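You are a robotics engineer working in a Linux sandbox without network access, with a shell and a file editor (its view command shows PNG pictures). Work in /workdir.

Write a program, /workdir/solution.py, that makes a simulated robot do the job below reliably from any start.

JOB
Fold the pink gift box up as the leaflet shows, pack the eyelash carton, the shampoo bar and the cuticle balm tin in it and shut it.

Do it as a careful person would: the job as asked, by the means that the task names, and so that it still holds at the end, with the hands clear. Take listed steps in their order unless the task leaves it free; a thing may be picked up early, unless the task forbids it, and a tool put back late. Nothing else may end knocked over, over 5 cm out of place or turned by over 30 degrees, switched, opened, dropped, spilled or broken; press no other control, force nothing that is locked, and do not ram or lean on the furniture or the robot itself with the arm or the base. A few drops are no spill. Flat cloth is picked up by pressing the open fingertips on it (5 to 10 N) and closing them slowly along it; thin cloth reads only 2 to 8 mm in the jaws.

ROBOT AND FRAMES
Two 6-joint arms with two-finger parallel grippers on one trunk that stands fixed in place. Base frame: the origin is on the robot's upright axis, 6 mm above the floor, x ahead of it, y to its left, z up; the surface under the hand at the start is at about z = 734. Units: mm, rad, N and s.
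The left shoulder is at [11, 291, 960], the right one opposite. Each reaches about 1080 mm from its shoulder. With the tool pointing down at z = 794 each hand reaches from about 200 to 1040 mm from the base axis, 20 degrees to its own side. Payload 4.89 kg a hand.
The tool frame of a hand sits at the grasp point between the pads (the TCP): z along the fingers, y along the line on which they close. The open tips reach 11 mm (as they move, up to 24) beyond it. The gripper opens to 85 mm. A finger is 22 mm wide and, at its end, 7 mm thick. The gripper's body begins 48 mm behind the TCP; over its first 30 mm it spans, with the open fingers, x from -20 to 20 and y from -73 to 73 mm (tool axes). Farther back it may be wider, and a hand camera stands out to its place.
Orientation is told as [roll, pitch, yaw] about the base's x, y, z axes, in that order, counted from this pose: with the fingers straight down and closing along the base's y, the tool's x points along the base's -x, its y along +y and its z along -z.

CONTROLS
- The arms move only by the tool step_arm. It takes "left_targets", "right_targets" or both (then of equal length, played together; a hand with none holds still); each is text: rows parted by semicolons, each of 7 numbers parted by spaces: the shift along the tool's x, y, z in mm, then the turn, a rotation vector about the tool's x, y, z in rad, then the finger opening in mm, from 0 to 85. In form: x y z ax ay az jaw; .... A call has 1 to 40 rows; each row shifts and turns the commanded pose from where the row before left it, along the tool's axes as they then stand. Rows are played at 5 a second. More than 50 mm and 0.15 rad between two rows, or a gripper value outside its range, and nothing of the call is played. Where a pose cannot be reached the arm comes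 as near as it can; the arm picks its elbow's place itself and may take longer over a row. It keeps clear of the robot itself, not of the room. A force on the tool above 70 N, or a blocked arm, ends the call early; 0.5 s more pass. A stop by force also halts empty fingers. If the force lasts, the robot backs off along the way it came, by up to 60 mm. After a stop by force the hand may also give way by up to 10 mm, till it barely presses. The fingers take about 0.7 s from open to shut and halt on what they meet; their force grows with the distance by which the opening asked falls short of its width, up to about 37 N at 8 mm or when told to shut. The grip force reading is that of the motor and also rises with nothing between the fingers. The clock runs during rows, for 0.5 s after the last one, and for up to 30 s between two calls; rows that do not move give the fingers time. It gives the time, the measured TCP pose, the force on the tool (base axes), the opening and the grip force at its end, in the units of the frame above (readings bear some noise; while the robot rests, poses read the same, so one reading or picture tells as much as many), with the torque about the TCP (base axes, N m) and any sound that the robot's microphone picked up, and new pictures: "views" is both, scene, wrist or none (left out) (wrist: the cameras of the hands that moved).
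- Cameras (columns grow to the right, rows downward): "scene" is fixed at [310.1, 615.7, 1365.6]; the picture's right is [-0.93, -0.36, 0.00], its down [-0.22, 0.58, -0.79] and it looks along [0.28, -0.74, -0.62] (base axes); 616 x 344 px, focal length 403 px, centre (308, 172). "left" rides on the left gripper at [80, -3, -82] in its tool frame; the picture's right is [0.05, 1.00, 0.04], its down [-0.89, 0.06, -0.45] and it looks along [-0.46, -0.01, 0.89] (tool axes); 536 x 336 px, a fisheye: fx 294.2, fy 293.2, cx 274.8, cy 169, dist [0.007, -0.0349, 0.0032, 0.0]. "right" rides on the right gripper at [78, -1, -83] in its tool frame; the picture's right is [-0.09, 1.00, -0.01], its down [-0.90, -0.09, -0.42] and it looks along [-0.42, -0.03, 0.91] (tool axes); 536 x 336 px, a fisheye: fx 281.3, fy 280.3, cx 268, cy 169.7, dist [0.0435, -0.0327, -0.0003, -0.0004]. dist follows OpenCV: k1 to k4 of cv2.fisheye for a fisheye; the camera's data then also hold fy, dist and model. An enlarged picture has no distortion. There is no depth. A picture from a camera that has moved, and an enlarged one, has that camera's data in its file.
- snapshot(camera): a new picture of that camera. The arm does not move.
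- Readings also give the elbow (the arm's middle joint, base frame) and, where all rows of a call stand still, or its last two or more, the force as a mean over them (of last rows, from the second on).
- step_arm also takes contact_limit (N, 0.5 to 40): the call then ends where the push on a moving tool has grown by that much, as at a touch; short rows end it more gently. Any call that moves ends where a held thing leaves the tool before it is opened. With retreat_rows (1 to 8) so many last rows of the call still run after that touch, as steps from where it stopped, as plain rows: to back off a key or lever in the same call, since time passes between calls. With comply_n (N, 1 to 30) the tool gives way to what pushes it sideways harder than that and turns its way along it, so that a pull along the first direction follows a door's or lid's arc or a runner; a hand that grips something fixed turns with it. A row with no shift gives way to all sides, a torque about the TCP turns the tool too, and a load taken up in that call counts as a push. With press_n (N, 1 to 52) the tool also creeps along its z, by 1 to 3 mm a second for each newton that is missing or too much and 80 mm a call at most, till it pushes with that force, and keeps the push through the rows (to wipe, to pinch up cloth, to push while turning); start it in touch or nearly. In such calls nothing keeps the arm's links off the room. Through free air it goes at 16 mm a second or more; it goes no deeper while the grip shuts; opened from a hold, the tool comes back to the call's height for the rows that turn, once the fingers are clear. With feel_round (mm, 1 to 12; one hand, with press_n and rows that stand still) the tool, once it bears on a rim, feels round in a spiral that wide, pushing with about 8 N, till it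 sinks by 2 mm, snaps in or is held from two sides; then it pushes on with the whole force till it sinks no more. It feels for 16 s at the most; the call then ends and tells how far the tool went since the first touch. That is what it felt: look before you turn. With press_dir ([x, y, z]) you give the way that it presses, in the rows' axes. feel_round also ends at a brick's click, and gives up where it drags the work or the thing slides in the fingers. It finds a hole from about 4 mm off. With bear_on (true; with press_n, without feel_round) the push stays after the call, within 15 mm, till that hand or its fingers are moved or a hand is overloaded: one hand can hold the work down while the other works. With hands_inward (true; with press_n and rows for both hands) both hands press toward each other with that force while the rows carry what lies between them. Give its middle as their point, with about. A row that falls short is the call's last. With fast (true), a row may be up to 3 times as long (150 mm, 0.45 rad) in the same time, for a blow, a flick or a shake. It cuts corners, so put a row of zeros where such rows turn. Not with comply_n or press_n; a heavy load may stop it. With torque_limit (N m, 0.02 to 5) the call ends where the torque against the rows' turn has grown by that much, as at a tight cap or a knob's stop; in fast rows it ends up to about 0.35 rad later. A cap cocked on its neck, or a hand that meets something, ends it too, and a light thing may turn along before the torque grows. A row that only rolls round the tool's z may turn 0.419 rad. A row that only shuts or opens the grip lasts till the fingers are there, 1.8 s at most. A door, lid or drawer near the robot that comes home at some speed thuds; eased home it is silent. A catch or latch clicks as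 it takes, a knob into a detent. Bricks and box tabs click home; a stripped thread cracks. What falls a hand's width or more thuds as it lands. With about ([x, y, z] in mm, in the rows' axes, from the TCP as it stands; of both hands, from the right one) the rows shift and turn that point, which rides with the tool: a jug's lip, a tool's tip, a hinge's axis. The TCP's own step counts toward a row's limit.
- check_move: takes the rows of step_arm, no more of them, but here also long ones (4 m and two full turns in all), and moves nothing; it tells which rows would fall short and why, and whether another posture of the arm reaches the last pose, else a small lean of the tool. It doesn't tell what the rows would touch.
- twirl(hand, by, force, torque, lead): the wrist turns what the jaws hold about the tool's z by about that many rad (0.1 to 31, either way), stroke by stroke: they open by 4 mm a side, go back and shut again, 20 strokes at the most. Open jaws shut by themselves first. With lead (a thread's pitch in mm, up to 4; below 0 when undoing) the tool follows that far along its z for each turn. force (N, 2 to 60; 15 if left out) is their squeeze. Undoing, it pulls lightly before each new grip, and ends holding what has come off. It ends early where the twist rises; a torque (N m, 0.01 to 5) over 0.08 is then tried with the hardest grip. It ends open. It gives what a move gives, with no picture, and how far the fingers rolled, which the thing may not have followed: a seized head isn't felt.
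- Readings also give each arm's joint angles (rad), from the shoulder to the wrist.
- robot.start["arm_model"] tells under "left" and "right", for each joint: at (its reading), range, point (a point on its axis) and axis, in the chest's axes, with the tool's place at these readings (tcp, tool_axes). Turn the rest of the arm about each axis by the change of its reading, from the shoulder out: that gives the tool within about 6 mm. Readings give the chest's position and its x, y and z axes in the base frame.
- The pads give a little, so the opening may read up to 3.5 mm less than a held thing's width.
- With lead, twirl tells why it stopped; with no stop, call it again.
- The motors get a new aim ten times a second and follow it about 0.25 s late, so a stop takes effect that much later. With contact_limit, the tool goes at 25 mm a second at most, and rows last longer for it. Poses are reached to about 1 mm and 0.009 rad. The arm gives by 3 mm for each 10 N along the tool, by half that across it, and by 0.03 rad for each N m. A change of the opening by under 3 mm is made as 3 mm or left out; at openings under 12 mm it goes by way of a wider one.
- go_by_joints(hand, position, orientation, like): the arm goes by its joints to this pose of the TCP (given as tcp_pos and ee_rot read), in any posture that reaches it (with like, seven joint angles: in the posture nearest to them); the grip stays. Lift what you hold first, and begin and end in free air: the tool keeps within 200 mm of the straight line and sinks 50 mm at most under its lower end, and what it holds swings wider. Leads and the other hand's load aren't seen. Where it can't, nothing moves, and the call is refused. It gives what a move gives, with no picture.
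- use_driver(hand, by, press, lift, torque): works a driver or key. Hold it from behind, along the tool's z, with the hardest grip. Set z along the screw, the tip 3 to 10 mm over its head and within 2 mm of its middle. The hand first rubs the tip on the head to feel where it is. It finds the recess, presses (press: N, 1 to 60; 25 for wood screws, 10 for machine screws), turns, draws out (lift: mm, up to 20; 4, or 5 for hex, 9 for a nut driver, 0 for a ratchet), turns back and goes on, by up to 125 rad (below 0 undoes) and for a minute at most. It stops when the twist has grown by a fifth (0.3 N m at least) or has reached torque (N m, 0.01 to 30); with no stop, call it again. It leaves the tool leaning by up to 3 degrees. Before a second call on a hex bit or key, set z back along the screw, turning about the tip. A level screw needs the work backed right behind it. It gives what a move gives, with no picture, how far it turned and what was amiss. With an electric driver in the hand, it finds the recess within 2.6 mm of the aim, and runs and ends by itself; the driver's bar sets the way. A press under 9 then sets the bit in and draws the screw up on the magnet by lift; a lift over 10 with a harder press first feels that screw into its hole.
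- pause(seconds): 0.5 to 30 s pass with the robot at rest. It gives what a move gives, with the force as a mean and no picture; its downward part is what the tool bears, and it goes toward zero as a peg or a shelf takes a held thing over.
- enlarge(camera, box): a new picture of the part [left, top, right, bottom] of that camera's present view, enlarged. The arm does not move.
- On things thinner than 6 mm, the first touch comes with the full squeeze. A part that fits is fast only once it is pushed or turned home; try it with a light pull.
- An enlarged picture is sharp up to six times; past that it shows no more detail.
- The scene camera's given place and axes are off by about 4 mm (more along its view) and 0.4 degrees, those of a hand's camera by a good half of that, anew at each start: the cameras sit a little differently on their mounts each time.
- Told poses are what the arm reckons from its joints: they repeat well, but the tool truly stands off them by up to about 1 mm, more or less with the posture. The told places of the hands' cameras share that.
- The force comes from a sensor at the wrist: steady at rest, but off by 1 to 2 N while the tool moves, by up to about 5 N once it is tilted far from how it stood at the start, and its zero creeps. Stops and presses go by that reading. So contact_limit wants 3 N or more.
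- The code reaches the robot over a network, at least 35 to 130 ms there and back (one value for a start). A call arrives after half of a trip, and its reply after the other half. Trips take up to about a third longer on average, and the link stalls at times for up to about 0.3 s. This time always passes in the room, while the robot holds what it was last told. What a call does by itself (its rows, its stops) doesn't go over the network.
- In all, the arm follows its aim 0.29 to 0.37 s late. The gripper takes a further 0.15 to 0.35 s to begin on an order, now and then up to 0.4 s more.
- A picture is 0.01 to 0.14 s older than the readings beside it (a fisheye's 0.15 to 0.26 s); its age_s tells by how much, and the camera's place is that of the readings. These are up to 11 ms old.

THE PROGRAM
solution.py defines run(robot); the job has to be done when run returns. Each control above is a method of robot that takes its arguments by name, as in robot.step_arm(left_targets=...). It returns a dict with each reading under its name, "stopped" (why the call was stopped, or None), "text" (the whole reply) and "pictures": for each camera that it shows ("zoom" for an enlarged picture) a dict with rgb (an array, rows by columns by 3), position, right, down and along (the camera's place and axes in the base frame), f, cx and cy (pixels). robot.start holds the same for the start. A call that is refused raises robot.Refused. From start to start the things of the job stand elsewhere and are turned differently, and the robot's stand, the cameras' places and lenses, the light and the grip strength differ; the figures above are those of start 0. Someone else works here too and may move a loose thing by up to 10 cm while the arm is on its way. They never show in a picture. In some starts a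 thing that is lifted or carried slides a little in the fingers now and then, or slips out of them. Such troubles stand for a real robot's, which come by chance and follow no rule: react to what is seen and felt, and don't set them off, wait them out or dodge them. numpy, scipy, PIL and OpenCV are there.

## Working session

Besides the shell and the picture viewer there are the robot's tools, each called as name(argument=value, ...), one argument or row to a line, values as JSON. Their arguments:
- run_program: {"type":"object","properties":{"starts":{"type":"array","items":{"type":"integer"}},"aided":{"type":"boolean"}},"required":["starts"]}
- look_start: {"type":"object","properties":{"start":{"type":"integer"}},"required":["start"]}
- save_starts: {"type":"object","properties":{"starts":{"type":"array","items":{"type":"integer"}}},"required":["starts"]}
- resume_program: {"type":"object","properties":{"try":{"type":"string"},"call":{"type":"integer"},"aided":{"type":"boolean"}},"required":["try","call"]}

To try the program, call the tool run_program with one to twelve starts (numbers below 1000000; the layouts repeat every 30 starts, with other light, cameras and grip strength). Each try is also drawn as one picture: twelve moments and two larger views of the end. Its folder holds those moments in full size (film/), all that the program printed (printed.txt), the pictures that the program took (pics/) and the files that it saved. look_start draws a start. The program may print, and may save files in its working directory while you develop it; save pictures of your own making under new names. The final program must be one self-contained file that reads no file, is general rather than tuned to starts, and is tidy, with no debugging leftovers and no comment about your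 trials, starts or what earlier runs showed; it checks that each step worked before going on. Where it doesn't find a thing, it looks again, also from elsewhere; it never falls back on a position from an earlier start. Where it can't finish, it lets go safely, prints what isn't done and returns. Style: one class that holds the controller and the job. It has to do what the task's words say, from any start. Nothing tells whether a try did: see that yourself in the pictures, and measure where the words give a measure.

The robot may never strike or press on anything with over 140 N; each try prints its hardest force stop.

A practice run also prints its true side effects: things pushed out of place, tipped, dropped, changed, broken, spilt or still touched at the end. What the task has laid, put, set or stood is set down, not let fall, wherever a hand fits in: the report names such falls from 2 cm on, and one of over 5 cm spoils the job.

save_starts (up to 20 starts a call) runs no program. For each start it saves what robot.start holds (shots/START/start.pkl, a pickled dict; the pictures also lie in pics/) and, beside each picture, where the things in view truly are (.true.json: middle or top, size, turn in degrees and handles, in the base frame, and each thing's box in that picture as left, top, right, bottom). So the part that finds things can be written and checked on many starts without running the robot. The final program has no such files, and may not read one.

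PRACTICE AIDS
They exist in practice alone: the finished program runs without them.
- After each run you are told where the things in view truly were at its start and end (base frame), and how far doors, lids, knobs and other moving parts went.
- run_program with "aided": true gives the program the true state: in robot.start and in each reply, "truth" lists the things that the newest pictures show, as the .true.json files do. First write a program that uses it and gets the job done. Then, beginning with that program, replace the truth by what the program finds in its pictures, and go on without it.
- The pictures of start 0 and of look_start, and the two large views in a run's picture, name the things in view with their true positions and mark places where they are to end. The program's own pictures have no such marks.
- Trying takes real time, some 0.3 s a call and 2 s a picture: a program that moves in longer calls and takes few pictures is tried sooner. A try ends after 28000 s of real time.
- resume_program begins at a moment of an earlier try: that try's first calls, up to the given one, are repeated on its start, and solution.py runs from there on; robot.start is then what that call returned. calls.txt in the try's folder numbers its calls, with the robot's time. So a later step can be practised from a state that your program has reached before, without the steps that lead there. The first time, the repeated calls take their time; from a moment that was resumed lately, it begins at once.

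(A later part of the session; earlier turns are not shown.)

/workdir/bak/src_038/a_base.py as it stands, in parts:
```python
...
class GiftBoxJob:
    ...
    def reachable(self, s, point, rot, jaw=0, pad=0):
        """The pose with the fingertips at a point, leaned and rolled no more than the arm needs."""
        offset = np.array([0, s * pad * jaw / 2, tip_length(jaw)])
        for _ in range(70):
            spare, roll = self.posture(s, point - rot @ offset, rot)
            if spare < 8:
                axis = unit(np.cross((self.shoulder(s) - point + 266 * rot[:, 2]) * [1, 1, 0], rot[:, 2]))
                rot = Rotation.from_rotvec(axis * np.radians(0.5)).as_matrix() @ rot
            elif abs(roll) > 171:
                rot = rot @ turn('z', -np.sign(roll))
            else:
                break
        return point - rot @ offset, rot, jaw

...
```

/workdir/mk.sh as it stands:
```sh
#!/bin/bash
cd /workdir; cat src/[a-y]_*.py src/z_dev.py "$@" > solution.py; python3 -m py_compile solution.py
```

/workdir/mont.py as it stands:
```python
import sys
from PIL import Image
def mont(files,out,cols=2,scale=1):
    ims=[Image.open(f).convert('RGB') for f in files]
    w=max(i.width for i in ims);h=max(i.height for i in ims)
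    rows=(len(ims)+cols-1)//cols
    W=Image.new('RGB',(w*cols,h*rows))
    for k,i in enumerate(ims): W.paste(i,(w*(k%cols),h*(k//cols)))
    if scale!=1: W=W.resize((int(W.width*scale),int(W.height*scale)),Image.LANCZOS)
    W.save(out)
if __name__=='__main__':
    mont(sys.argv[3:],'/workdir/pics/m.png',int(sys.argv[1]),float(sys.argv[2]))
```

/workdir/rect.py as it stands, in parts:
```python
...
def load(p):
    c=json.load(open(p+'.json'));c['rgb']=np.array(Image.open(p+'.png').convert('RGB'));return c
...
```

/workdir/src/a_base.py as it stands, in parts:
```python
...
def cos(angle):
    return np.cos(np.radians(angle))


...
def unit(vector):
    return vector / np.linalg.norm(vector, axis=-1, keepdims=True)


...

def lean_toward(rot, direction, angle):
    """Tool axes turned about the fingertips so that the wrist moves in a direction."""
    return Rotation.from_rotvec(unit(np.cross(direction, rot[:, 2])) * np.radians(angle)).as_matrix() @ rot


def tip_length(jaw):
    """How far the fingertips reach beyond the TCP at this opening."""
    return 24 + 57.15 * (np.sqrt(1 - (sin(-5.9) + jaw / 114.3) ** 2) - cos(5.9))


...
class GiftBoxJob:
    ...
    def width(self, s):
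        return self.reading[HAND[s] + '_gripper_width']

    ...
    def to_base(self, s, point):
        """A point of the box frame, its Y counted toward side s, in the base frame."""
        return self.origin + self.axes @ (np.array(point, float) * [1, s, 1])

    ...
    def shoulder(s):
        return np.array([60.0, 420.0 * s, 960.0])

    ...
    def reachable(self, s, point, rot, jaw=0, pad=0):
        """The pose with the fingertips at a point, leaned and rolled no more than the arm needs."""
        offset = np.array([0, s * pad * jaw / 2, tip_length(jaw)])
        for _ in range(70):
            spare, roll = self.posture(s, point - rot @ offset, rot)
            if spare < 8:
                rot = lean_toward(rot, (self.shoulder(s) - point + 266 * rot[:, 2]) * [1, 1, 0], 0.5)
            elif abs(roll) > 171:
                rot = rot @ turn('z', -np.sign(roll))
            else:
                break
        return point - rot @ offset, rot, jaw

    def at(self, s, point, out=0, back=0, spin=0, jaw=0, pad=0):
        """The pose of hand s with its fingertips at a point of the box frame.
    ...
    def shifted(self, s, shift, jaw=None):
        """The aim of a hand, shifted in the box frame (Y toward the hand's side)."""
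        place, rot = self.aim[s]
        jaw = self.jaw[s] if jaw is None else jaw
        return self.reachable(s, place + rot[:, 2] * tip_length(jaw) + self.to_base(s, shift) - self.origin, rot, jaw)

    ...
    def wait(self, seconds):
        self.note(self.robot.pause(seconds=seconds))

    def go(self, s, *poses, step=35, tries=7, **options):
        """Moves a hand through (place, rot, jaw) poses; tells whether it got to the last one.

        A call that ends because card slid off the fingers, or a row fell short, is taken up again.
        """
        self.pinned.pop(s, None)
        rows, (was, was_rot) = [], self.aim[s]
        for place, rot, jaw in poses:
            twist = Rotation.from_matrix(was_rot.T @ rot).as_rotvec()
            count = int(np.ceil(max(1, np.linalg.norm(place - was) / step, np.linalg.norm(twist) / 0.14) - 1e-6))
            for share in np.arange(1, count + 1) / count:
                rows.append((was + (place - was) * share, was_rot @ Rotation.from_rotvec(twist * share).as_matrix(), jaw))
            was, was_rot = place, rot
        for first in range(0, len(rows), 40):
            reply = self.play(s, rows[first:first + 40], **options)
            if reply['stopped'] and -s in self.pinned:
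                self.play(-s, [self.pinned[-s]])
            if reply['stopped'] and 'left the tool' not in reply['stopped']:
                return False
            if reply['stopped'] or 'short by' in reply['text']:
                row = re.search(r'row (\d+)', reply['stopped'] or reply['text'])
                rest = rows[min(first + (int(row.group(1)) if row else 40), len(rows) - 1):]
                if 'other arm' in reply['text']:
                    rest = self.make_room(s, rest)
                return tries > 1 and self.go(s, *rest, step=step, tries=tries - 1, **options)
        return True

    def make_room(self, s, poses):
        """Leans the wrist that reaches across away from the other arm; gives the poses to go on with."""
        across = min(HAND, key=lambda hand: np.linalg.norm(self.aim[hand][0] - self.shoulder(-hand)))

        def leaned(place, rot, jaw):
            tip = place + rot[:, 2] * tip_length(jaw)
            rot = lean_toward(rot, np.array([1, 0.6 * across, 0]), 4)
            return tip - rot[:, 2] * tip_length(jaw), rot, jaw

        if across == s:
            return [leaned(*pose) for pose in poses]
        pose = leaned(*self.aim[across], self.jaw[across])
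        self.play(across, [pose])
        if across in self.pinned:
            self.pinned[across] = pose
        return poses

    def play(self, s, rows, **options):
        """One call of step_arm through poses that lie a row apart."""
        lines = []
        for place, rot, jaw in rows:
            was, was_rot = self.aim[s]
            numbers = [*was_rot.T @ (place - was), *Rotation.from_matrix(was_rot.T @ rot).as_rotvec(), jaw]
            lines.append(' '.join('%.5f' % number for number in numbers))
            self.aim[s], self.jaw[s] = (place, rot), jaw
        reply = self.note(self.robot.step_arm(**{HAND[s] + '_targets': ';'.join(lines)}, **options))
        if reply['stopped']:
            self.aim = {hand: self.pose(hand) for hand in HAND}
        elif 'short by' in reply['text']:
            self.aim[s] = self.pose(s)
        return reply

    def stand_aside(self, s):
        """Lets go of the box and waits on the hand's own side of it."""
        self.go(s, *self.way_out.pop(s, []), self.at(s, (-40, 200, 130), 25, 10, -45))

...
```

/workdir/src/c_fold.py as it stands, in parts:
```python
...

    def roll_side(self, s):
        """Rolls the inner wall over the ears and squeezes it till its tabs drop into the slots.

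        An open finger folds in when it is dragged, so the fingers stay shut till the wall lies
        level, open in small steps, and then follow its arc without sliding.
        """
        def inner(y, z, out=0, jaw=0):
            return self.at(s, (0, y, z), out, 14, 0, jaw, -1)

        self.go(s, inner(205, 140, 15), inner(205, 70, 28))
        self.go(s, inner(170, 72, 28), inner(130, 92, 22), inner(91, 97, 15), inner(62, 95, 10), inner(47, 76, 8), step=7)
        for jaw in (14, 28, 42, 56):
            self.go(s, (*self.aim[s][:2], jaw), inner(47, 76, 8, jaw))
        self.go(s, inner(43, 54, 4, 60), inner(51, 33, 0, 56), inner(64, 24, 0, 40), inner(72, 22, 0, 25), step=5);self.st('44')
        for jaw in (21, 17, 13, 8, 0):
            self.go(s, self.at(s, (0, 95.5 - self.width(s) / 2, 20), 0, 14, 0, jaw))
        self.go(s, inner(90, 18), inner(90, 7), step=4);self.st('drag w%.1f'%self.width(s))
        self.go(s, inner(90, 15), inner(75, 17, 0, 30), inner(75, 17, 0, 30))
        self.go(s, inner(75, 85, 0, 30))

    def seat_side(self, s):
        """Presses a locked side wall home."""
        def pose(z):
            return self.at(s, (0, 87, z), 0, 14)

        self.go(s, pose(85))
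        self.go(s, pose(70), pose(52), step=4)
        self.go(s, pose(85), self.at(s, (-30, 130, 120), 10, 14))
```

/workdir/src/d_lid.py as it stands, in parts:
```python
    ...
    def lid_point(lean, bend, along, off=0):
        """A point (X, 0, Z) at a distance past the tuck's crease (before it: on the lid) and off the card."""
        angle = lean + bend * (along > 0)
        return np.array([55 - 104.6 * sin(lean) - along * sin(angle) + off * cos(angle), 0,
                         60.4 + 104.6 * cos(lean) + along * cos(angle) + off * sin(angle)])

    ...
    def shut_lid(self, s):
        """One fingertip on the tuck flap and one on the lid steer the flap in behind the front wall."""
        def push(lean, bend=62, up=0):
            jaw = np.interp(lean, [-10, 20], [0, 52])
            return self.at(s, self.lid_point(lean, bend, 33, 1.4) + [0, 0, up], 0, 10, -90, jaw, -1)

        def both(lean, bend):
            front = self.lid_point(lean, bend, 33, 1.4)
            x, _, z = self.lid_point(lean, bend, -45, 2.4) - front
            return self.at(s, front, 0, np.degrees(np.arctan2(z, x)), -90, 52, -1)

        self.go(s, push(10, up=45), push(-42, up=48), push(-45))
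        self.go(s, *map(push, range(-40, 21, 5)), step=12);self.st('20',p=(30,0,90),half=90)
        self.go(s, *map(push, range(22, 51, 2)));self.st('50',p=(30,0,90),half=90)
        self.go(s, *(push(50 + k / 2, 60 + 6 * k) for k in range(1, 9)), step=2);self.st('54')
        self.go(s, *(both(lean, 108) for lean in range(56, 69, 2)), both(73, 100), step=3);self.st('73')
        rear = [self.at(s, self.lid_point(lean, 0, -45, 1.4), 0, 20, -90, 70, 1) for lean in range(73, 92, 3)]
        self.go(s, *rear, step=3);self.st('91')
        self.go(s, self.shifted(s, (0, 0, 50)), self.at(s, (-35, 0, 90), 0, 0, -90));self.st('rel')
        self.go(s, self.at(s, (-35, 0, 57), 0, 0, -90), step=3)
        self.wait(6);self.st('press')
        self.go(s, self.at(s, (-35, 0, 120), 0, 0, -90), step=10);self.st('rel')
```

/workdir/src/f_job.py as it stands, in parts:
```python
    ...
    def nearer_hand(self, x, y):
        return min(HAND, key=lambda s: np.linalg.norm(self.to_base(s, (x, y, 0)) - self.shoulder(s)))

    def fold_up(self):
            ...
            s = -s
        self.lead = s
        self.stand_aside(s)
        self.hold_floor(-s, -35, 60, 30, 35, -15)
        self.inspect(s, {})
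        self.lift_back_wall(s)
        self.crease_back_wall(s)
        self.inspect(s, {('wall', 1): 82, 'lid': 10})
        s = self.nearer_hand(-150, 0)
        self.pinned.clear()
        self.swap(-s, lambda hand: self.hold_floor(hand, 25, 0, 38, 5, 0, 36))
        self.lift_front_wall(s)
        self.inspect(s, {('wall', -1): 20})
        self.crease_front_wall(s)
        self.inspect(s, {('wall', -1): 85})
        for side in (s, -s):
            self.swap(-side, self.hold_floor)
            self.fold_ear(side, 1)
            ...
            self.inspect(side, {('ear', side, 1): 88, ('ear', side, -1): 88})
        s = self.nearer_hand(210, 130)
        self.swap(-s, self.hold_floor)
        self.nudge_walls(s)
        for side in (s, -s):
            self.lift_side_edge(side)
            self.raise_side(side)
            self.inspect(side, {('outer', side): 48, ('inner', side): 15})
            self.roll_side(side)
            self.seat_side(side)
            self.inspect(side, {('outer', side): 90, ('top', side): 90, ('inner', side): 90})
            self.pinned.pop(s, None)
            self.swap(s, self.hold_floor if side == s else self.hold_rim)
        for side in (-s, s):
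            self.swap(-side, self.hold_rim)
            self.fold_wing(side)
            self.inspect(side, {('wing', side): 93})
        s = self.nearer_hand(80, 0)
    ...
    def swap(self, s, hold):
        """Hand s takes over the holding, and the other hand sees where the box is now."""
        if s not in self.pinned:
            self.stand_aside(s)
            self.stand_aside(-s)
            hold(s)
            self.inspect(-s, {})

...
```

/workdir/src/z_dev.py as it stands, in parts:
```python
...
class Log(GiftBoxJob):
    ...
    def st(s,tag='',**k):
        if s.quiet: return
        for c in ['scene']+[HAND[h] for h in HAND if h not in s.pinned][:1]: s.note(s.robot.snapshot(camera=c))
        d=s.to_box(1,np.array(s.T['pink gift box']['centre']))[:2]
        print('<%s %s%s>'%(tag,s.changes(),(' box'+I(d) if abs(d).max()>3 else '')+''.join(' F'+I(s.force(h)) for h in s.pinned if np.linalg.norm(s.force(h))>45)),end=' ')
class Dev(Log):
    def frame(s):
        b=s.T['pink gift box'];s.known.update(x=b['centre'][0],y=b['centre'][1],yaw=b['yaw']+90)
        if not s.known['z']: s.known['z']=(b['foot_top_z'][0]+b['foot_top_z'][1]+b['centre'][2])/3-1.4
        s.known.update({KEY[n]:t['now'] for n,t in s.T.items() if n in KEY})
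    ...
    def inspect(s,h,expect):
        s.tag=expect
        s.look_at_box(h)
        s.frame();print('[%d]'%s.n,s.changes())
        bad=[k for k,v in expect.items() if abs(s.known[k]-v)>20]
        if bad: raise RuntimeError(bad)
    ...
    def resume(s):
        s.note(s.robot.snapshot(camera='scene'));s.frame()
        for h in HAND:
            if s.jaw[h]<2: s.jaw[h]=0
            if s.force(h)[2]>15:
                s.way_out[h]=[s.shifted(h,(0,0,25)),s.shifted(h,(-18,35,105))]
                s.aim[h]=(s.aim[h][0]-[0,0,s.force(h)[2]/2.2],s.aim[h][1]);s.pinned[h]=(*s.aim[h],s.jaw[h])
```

```bash
cd /workdir
sed -n 59,76p runs/042_start13/calls.txt | tr '\n' ';'; ls runs/042_start13/film runs/042_start13/pics | tr '\n' ' ' | sed 's/[0-9]*_[a-z]*.json//g'; python3 mont.py 3 0.8 runs/042_start13/film/*0[5-8]*.* $(ls runs/042_start15/pics/*left.png | tail -2)
```

```text
59 98.2 s enlarge;60 101.0 s step_arm;61 103.7 s step_arm;62 105.8 s step_arm;63 106.7 s step_arm;64 107.8 s step_arm;65 108.6 s step_arm;66 111.3 s step_arm;67 112.8 s step_arm;68 113.9 s step_arm;69 115.0 s step_arm;70 115.9 s step_arm;71 117.8 s step_arm;72 118.9 s pause;73 118.9 s enlarge;74 121.9 s step_arm;75 123.0 s pause;76 123.0 s enlarge;runs/042_start13/film: 00_0s.png 01_17s.png 02_34s.png 03_50s.png 04_68s.png 05_85s.png 06_104s.png 07_126s.png 08_140s.png 09_164s.png 10_189s.png 11_215s.png  runs/042_start13/pics:  000_left.png  000_right.png  000_scene.png  003_zoom.png  007_zoom.png  010_zoom.png  016_zoom.png  019_zoom.png  023_zoom.png  034_zoom.png  038_zoom.png  049_scene.png  050_right.png  054_scene.png  055_right.png  062_scene.png  063_right.png  070_zoom.png  074_zoom.png  091_zoom.png  094_zoom.png  104_scene.png  105_left.png  109_zoom.png  113_zoom.png  118_scene.png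  119_left.png  123_zoom.png  127_zoom.png  132_scene.png  133_left.png  139_scene.png  140_left.png  144_zoom.png  147_zoom.png 
```

View /workdir/pics/m.png

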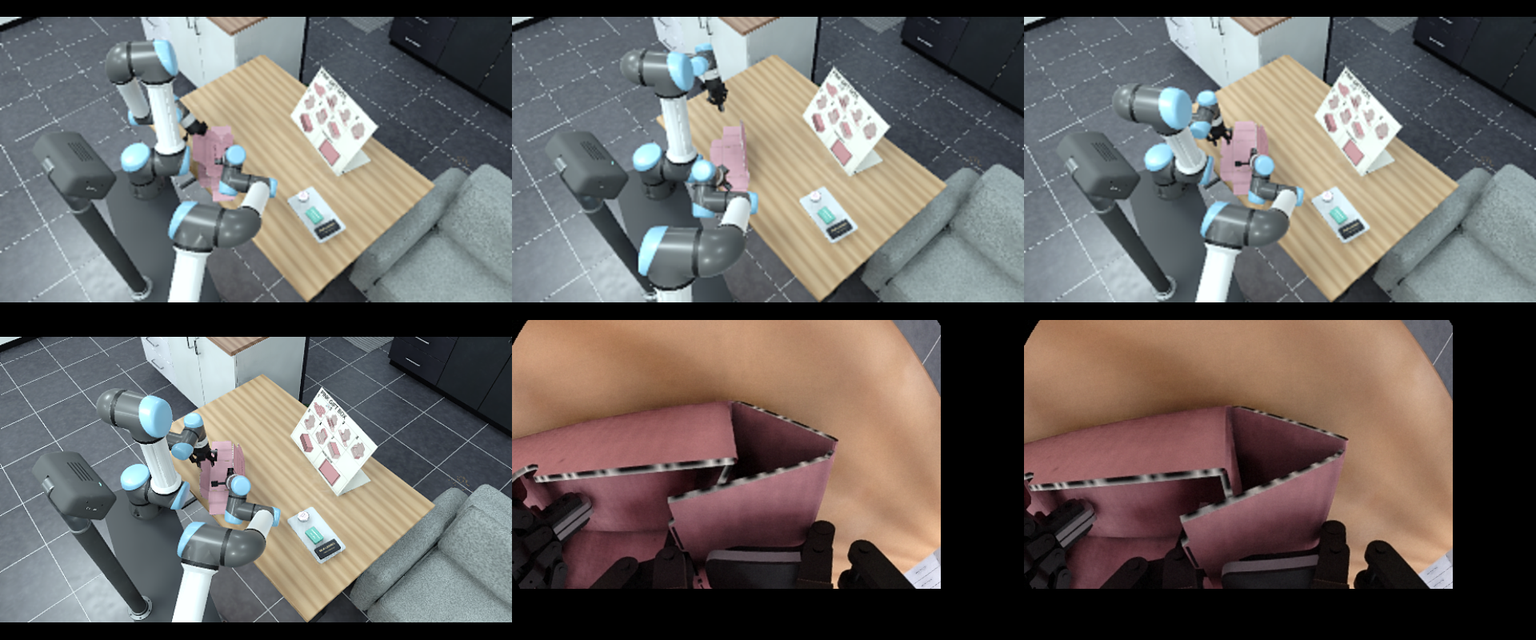

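```bash
cd /workdir && python3 - <<'E'
p='src/c_fold.py';t=open(p).read()
a=t.index('    def roll_side');b=t.index('    def seat_side')
t=t[:a]+'''    def crease_side(self, s):
        """Bends the inner wall over the ears; the fingertip slides away from the top, so both creases there bend."""
        def pose(y, z, out=0):
            return self.at(s, (0, y, z), out, 14)

        self.go(s, pose(205, 140, 15), pose(215, 100, 20), pose(200, 60, 28))
        self.go(s, pose(160, 62, 28), pose(130, 75, 22), pose(110, 80, 15), pose(90, 80, 10), step=8)
        self.go(s, pose(76, 77, 8), pose(66, 68, 6), pose(59, 54, 4), pose(56, 41), pose(56, 31), step=5)
        self.wait(3);self.st('crease')
        self.go(s, pose(55, 55, 4), pose(58, 75, 8), pose(80, 120, 15), step=8)
        self.go(s, pose(170, 130, 20))

    def lock_side(self, s):
        """The outer finger sets the side wall upright, the inner one rolls it in; tells whether it closed."""
        def outer(y, z, out, jaw):
            return self.at(s, (0, y, z), out, 14, 0, jaw, 1)

        def inner(y, z, out=0):
            return self.at(s, (0, y, z), out, 14, 0, (98 - y) / cos(out), -1)

        def middle(y, z, jaw):
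            return self.at(s, (0, y, z), 0, 14, 0, jaw)

        self.go(s, outer(205, 120, 20, 45), outer(195, 20, 28, 45))
        self.go(s, outer(140, 22, 42, 45), outer(126, 37, 45, 45), outer(112, 46, 43, 52), outer(96, 49, 37, 60), step=6);self.st('scoop')
        self.go(s, inner(45, 72, 30), inner(43, 54, 20), inner(51, 34, 8), inner(64, 24), inner(73, 22), step=5);self.st('44')
        for jaw in (21, 17, 13, 8, 0):
            self.go(s, middle(95.5 - self.width(s) / 2, 20, jaw))
        closed = self.width(s) < 12
        if closed:
            self.go(s, middle(90, 18, 0), middle(90, 7, 0), middle(90, 15, 0), step=4)
        self.st('drag w%.1f'%self.width(s))
        self.go(s, middle(90, 17, 30), middle(90, 17, 30))
        self.go(s, middle(90, 85, 30), step=15)
        return closed

'''+t[b:]
open(p,'w').write(t)
p='src/f_job.py';t=open(p).read()
t=t.replace("            self.roll_side(side)\n","            self.crease_side(side)\n            self.inspect(side, {('outer', side): 45, ('top', side): 50, ('inner', side): 30})\n            self.lock_side(side)\n")
open(p,'w').write(t)
E
cat > t.py <<'E'
def run(robot):
    d=Dev(robot);d.resume();s=1
    d.crease_side(s);d.st('rest');d.lock_side(s);d.seat_side(s);d.st('seat')
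    d.stand_aside(s);d.go(-s,d.shifted(-s,(80,0,0)),step=4);d.st('drag');d.frame();d.way_out={};d.go(-s,d.shifted(-s,(0,0,30)),d.shifted(-s,(-20,30,120)))
E
./mk.sh t.py
```

```text
(no output)
```

resume_program(
  try="038_start15",
  call=174,
  aided=true,
)

```text
start 15: the program ran to its end; ended at 380 s after 40 calls; force stops 0; side effects: none; picture: runs/043_start15/film.png
truly, at the start (base frame, mm): pink gift box middle [564.0, 13.0, 739.0], turned -57.0 degrees; eyelash carton middle [571.0, -372.0, 751.0], turned -174.0 degrees; pink gift box inside top [567.0, 15.0, 740.0], turned -57.0 degrees; shampoo bar middle [524.0, -285.0, 753.0], turned -8.0 degrees; cuticle balm tin middle [493.0, -221.0, 751.0], turned 109.0 degrees; pink gift box back wall middle [634.0, 58.0, 739.0], turned to -0.0 degrees (shut 90.0, open 0.0); pink gift box left outer wall middle [498.0, 117.0, 739.0], turned to -0.0 degrees (shut 90.0, open 0.0); pink gift box left back ear middle [572.0, 153.0, 739.0], turned to 0.0 degrees (shut 90.0, open 0.0); pink gift box left wall top middle [480.0, 145.0, 739.0], turned to 0.0 degrees (shut 90.0, open 0.0); pink gift box front wall middle [493.0, -31.0, 739.0], turned to 0.0 degrees (shut 90.0, open 0.0); pink gift box left front ear middle [433.0, 65.0, 739.0], turned to -0.0 degrees (shut 90.0, open 0.0); pink gift box left inner wall middle [463.0, 172.0, 739.0], turned to 0.0 degrees (shut 90.0, open 0.0); pink gift box lid middle [703.0, 102.0, 739.0], turned to -0.0 degrees (shut 90.0, open 0.0); pink gift box left lid wing middle [648.0, 190.0, 739.0], turned to 0.0 degrees (shut 90.0, open 0.0); gift goods board middle [546.0, -301.0, 740.0], turned -155.0 degrees; pink gift box right back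 ear middle [694.0, -38.0, 739.0], turned to 0.0 degrees (shut 90.0, open 0.0)
truly, at the end (base frame, mm): pink gift box middle [636.0, 52.0, 739.0], turned -56.0 degrees; eyelash carton middle [571.0, -372.0, 751.0], turned -174.0 degrees; pink gift box inside top [640.0, 54.0, 740.0], turned -56.0 degrees; shampoo bar middle [524.0, -285.0, 753.0], turned -8.0 degrees; cuticle balm tin middle [493.0, -221.0, 751.0], turned 109.0 degrees; pink gift box right lid wing middle [738.0, -4.0, 850.0], turned to 0.0 degrees (shut 90.0, open 0.0); pink gift box lid middle [680.0, 82.0, 850.0], turned to 6.7 degrees (shut 90.0, open 0.0); pink gift box right front ear middle [661.0, -40.0, 768.0], turned to 88.9 degrees (shut 90.0, open 0.0); pink gift box tuck flap middle [676.0, 79.0, 928.0], turned to -0.2 degrees (shut 90.0, open 0.0); pink gift box right back ear middle [714.0, -6.0, 768.0], turned to 86.6 degrees (shut 90.0, open 0.0); pink gift box front wall middle [591.0, 21.0, 768.0], turned to 87.8 degrees (shut 90.0, open 0.0); pink gift box back wall middle [682.0, 83.0, 768.0], turned to 87.5 degrees (shut 90.0, open 0.0); pink gift box right outer wall middle [706.0, -50.0, 739.0], turned to -0.0 degrees (shut 90.0, open 0.0); pink gift box right wall top middle [724.0, -77.0, 739.0], turned to 0.0 degrees (shut 90.0, open 0.0); pink gift box left wall top middle [586.0, 127.0, 798.0], turned to 90.7 degrees (shut 90.0, open 0.0); pink gift box right inner wall middle [742.0, -104.0, 739.0], turned to -0.0 degrees (shut 90.0, open 0.0)
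truly, parts that move: pink gift box back wall turns from 90 (shut) to 0 (open) degrees: -0 at the start, -0 to 87.5 on the way, 87.5 at the end; pink gift box left outer wall turns from 90 (shut) to 0 (open) degrees: -0 at the start, -0 to 90.5 on the way, 89.5 at the end; pink gift box left back ear turns from 90 (shut) to 0 (open) degrees: 0 at the start, 0 to 91.4 on the way, 89.4 at the end; pink gift box left wall top turns from 90 (shut) to 0 (open) degrees: 0 at the start, 0 to 93.9 on the way, 90.7 at the end; pink gift box front wall turns from 90 (shut) to 0 (open) degrees: 0 at the start, 0 to 87.8 on the way, 87.8 at the end; pink gift box left front ear turns from 90 (shut) to 0 (open) degrees: -0 at the start, -0 to 91.5 on the way, 89.4 at the end; pink gift box left inner wall turns from 90 (shut) to 0 (open) degrees: 0 at the start, 0 to 105.7 on the way, 88.7 at the end; pink gift box lid turns from 90 (shut) to 0 (open) degrees: -0 at the start, -0 to 6.8 on the way, 6.7 at the end
<crease bw=85 fw=85 l=7 lbe=89 lfe=89 liw=51 low=89 lwt=94 rbe=87 rfe=89> <rest lbe=85 liw=26 lwt=53> <scoop lbe=89>   [16] stopped in row 11 (left hand): the held thing left the tool; 
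<44 liw=68 lwt=93> <drag w9.5 liw=103 lwt=78> <seat bw=87 liw=88 lwt=91> <drag fw=88 l=3 box(74,0)>
```

```bash
cd /workdir && python3 mont.py 4 0.6 $(ls $(ls -d runs/* | tail -1)/pics/*left.png | tail -7)
```

```text
(no output)
```

View /workdir/pics/m.png

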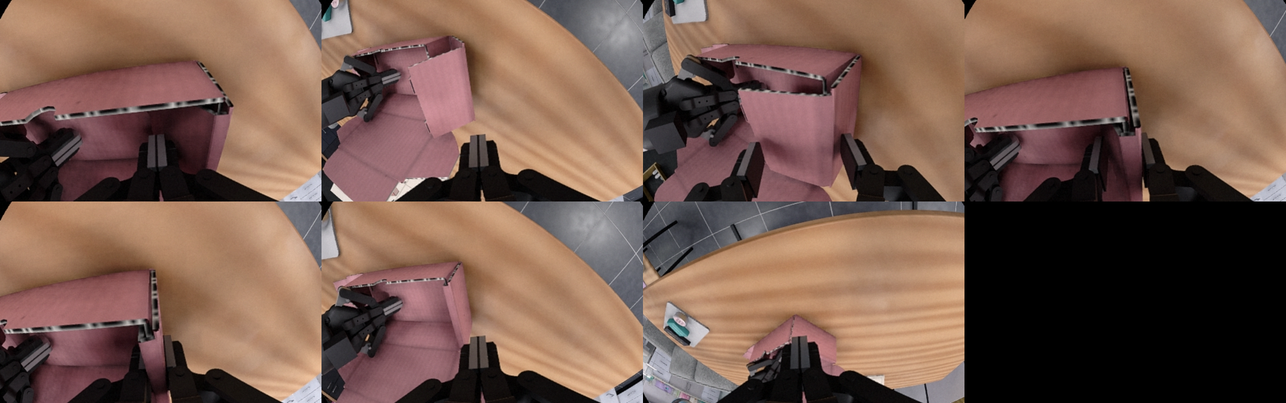

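```bash
cd /workdir
python3 - <<'E'
p='src/a_base.py';t=open(p).read()
a=t.index('    def make_room(');b=t.index('    def play(')
t=t[:a]+t[b:]
t=t.replace('''                if 'other arm' in reply['text']:
                    rest = self.make_room(s, rest)
''','').replace("tries=7","tries=4")
t=t.replace('''                rot = lean_toward(rot, (self.shoulder(s) - point + 266 * rot[:, 2]) * [1, 1, 0], 0.5)
''','''                axis = unit(np.cross((self.shoulder(s) - point + 266 * rot[:, 2]) * [1, 1, 0], rot[:, 2]))
                rot = Rotation.from_rotvec(axis * np.radians(0.5)).as_matrix() @ rot
''')
a=t.index('def lean_toward');b=t.index('def tip_length')
t=t[:a]+t[b:]
t+='''
    def slide_clear(self):
        """Slides a box that lies close under a shoulder back to where its lid lay, to leave both arms room."""
        s = self.nearer_hand(0, 0)
        way = min(470 - np.linalg.norm((self.origin - self.shoulder(s))[:2]), 110)
        if way > 20:
            self.pinned.clear()
            self.swap(s, self.hold_floor)
            self.go(s, self.shifted(s, (way, 0, 0)), step=4)
            self.known['x'], self.known['y'], _ = self.to_base(s, (way - 6, 0, 0))
            self.way_out[s] = [self.shifted(s, (-6, 0, 25)), self.shifted(s, (-25, 35, 120))]
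'''
open(p,'w').write(t)
p='src/f_job.py';t=open(p).read()
t=t.replace("        s = self.nearer_hand(-150, 0)\n","        self.slide_clear()\n        s = self.nearer_hand(-150, 0)\n")
open(p,'w').write(t)
p='src/d_lid.py';t=open(p).read()
t=t.replace("both(73, 100), step=3)","both(70, 104), step=3)")
t=t.replace("rear = [self.at(s, self.lid_point(lean, 0, -45, 1.4), 0, 20, -90, 70, 1) for lean in range(73, 92, 3)]",
"rear = [self.at(s, self.lid_point(lean, 0, -45, 1.4), 0, 0.7 * lean - 38, -90, 70, 1)\n                for lean in (71, 71, 71, *range(73, 92, 3))]")
open(p,'w').write(t)
E
python3 - <<'E'
import glob,pickle,cv2,numpy as np
fs=sorted(glob.glob('/workdir/runs/042_start2/v*.pkl'));print(len(fs),len(glob.glob('/workdir/runs/*/v*.pkl')))
ims=[]
for f in fs:
    p=pickle.load(open(f,'rb'));ims.append(cv2.resize(cv2.imdecode(p['rgb'],1)[...,::-1],(196,196),interpolation=cv2.INTER_AREA))
print({k:v for k,v in p.items() if k not in('rgb','truth','known','fresh')})
while len(ims)%10: ims.append(ims[0]*0)
cv2.imwrite('/workdir/pics/m.png',np.vstack([np.hstack(ims[i:i+10]) for i in range(0,len(ims),10)]))
E
```

```text
65 451
{'position': array([ 830.3,  514.2, 1069.5]), 'right': array([ 0.959 , -0.2817, -0.0324]), 'down': array([-0.1412, -0.5734,  0.807 ]), 'along': array([-0.2459, -0.7694, -0.5897]), 'f': 325.3, 'cx': 269.8, 'cy': 272.9, 'age_s': 0.192, 'hand': 1, 'tag': {'lid': 90, 'tuck': 90}}
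```

View /workdir/pics/m.png

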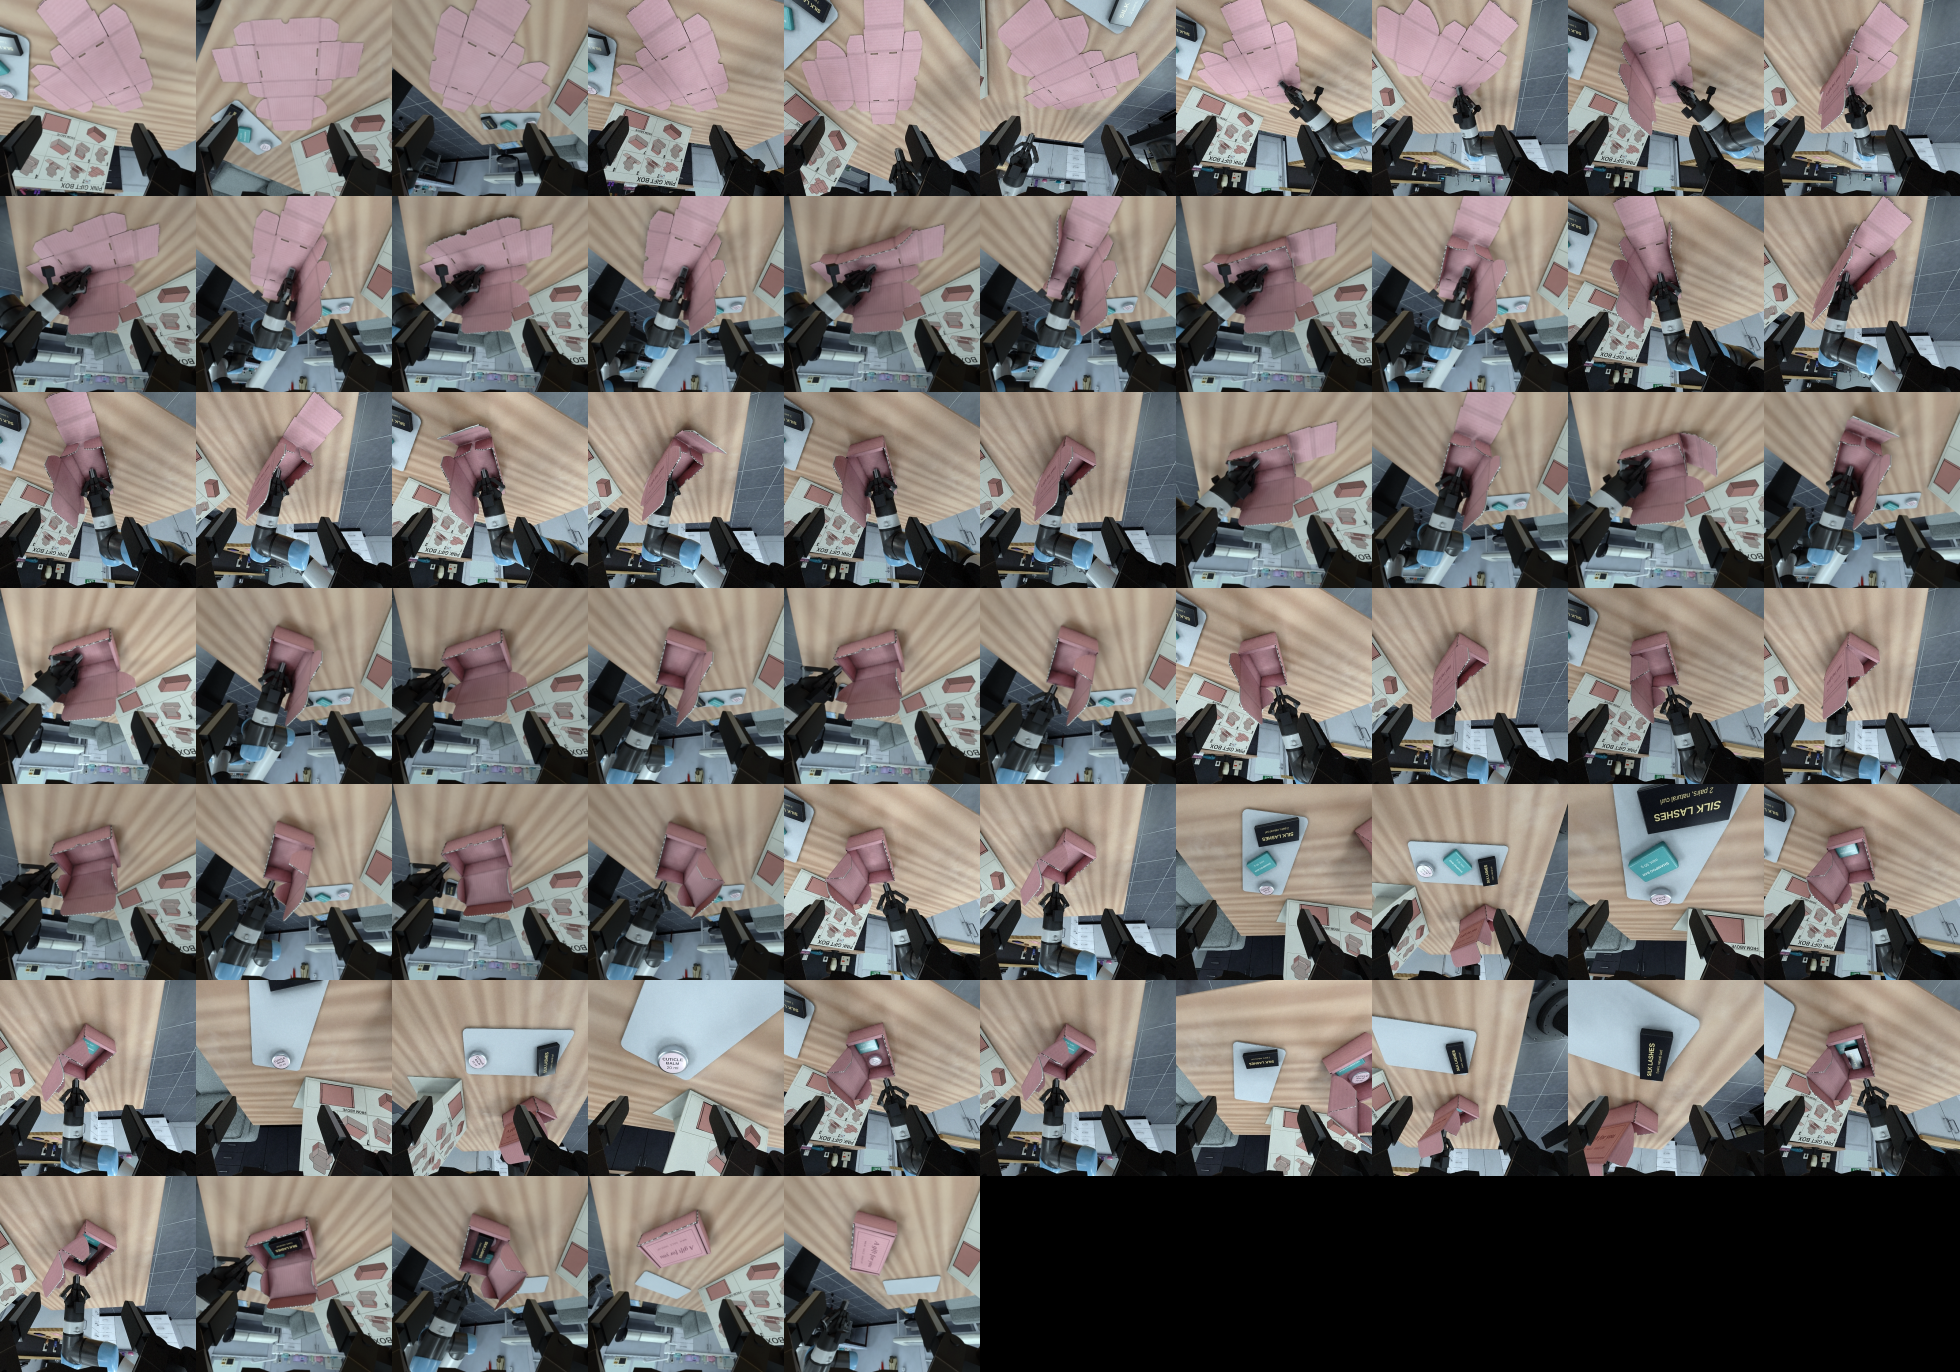

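```bash
cd /workdir && cat > vis.py <<'E'
import glob,pickle,cv2,numpy as np
def load(f):
    p=pickle.load(open(f,'rb'));p['rgb']=cv2.imdecode(p['rgb'],1);p['file']=f;return p
def run(r): return [load(f) for f in sorted(glob.glob(f'/workdir/runs/{r}/v*.pkl'))]
def show(ims,cols,size=None,out='/workdir/pics/m.png'):
    ims=[np.dstack([i]*3) if i.ndim==2 else i for i in ims];ims=[np.clip(i,0,255).astype(np.uint8) for i in ims]
    if size: ims=[cv2.resize(i,(size,size*i.shape[0]//i.shape[1]),interpolation=cv2.INTER_AREA) for i in ims]
    while len(ims)%cols: ims.append(ims[0]*0)
    cv2.imwrite(out,np.vstack([np.hstack(ims[i:i+cols]) for i in range(0,len(ims),cols)])[...,::-1])
E
python3 - <<'E'
from vis import *
ims=[];fe=[];ff=[]
for r in('042_start2','042_start5','038_start12','038_start14','037_start15','037_start19'):
    P=run(r);p=[q for q in P if isinstance(q['tag'],dict) and any(k[0]=='wing' for k in q['tag'])][0]
    a=cv2.GaussianBlur(p['rgb'].astype(np.float32),(0,0),0.8)[70:430,90:450];R,G,B=a.transpose(2,0,1)
    ims.append(a);fe.append(((0.35*R+0.65*B-G)/(a.mean(2)+15)+0.1)*600)
    L=np.log(a+8);ff.append((L@[0.4,-1,0.6]+0.12)*700)
show(ims+fe+ff,6,320)
E
```

```text
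(no output)
```

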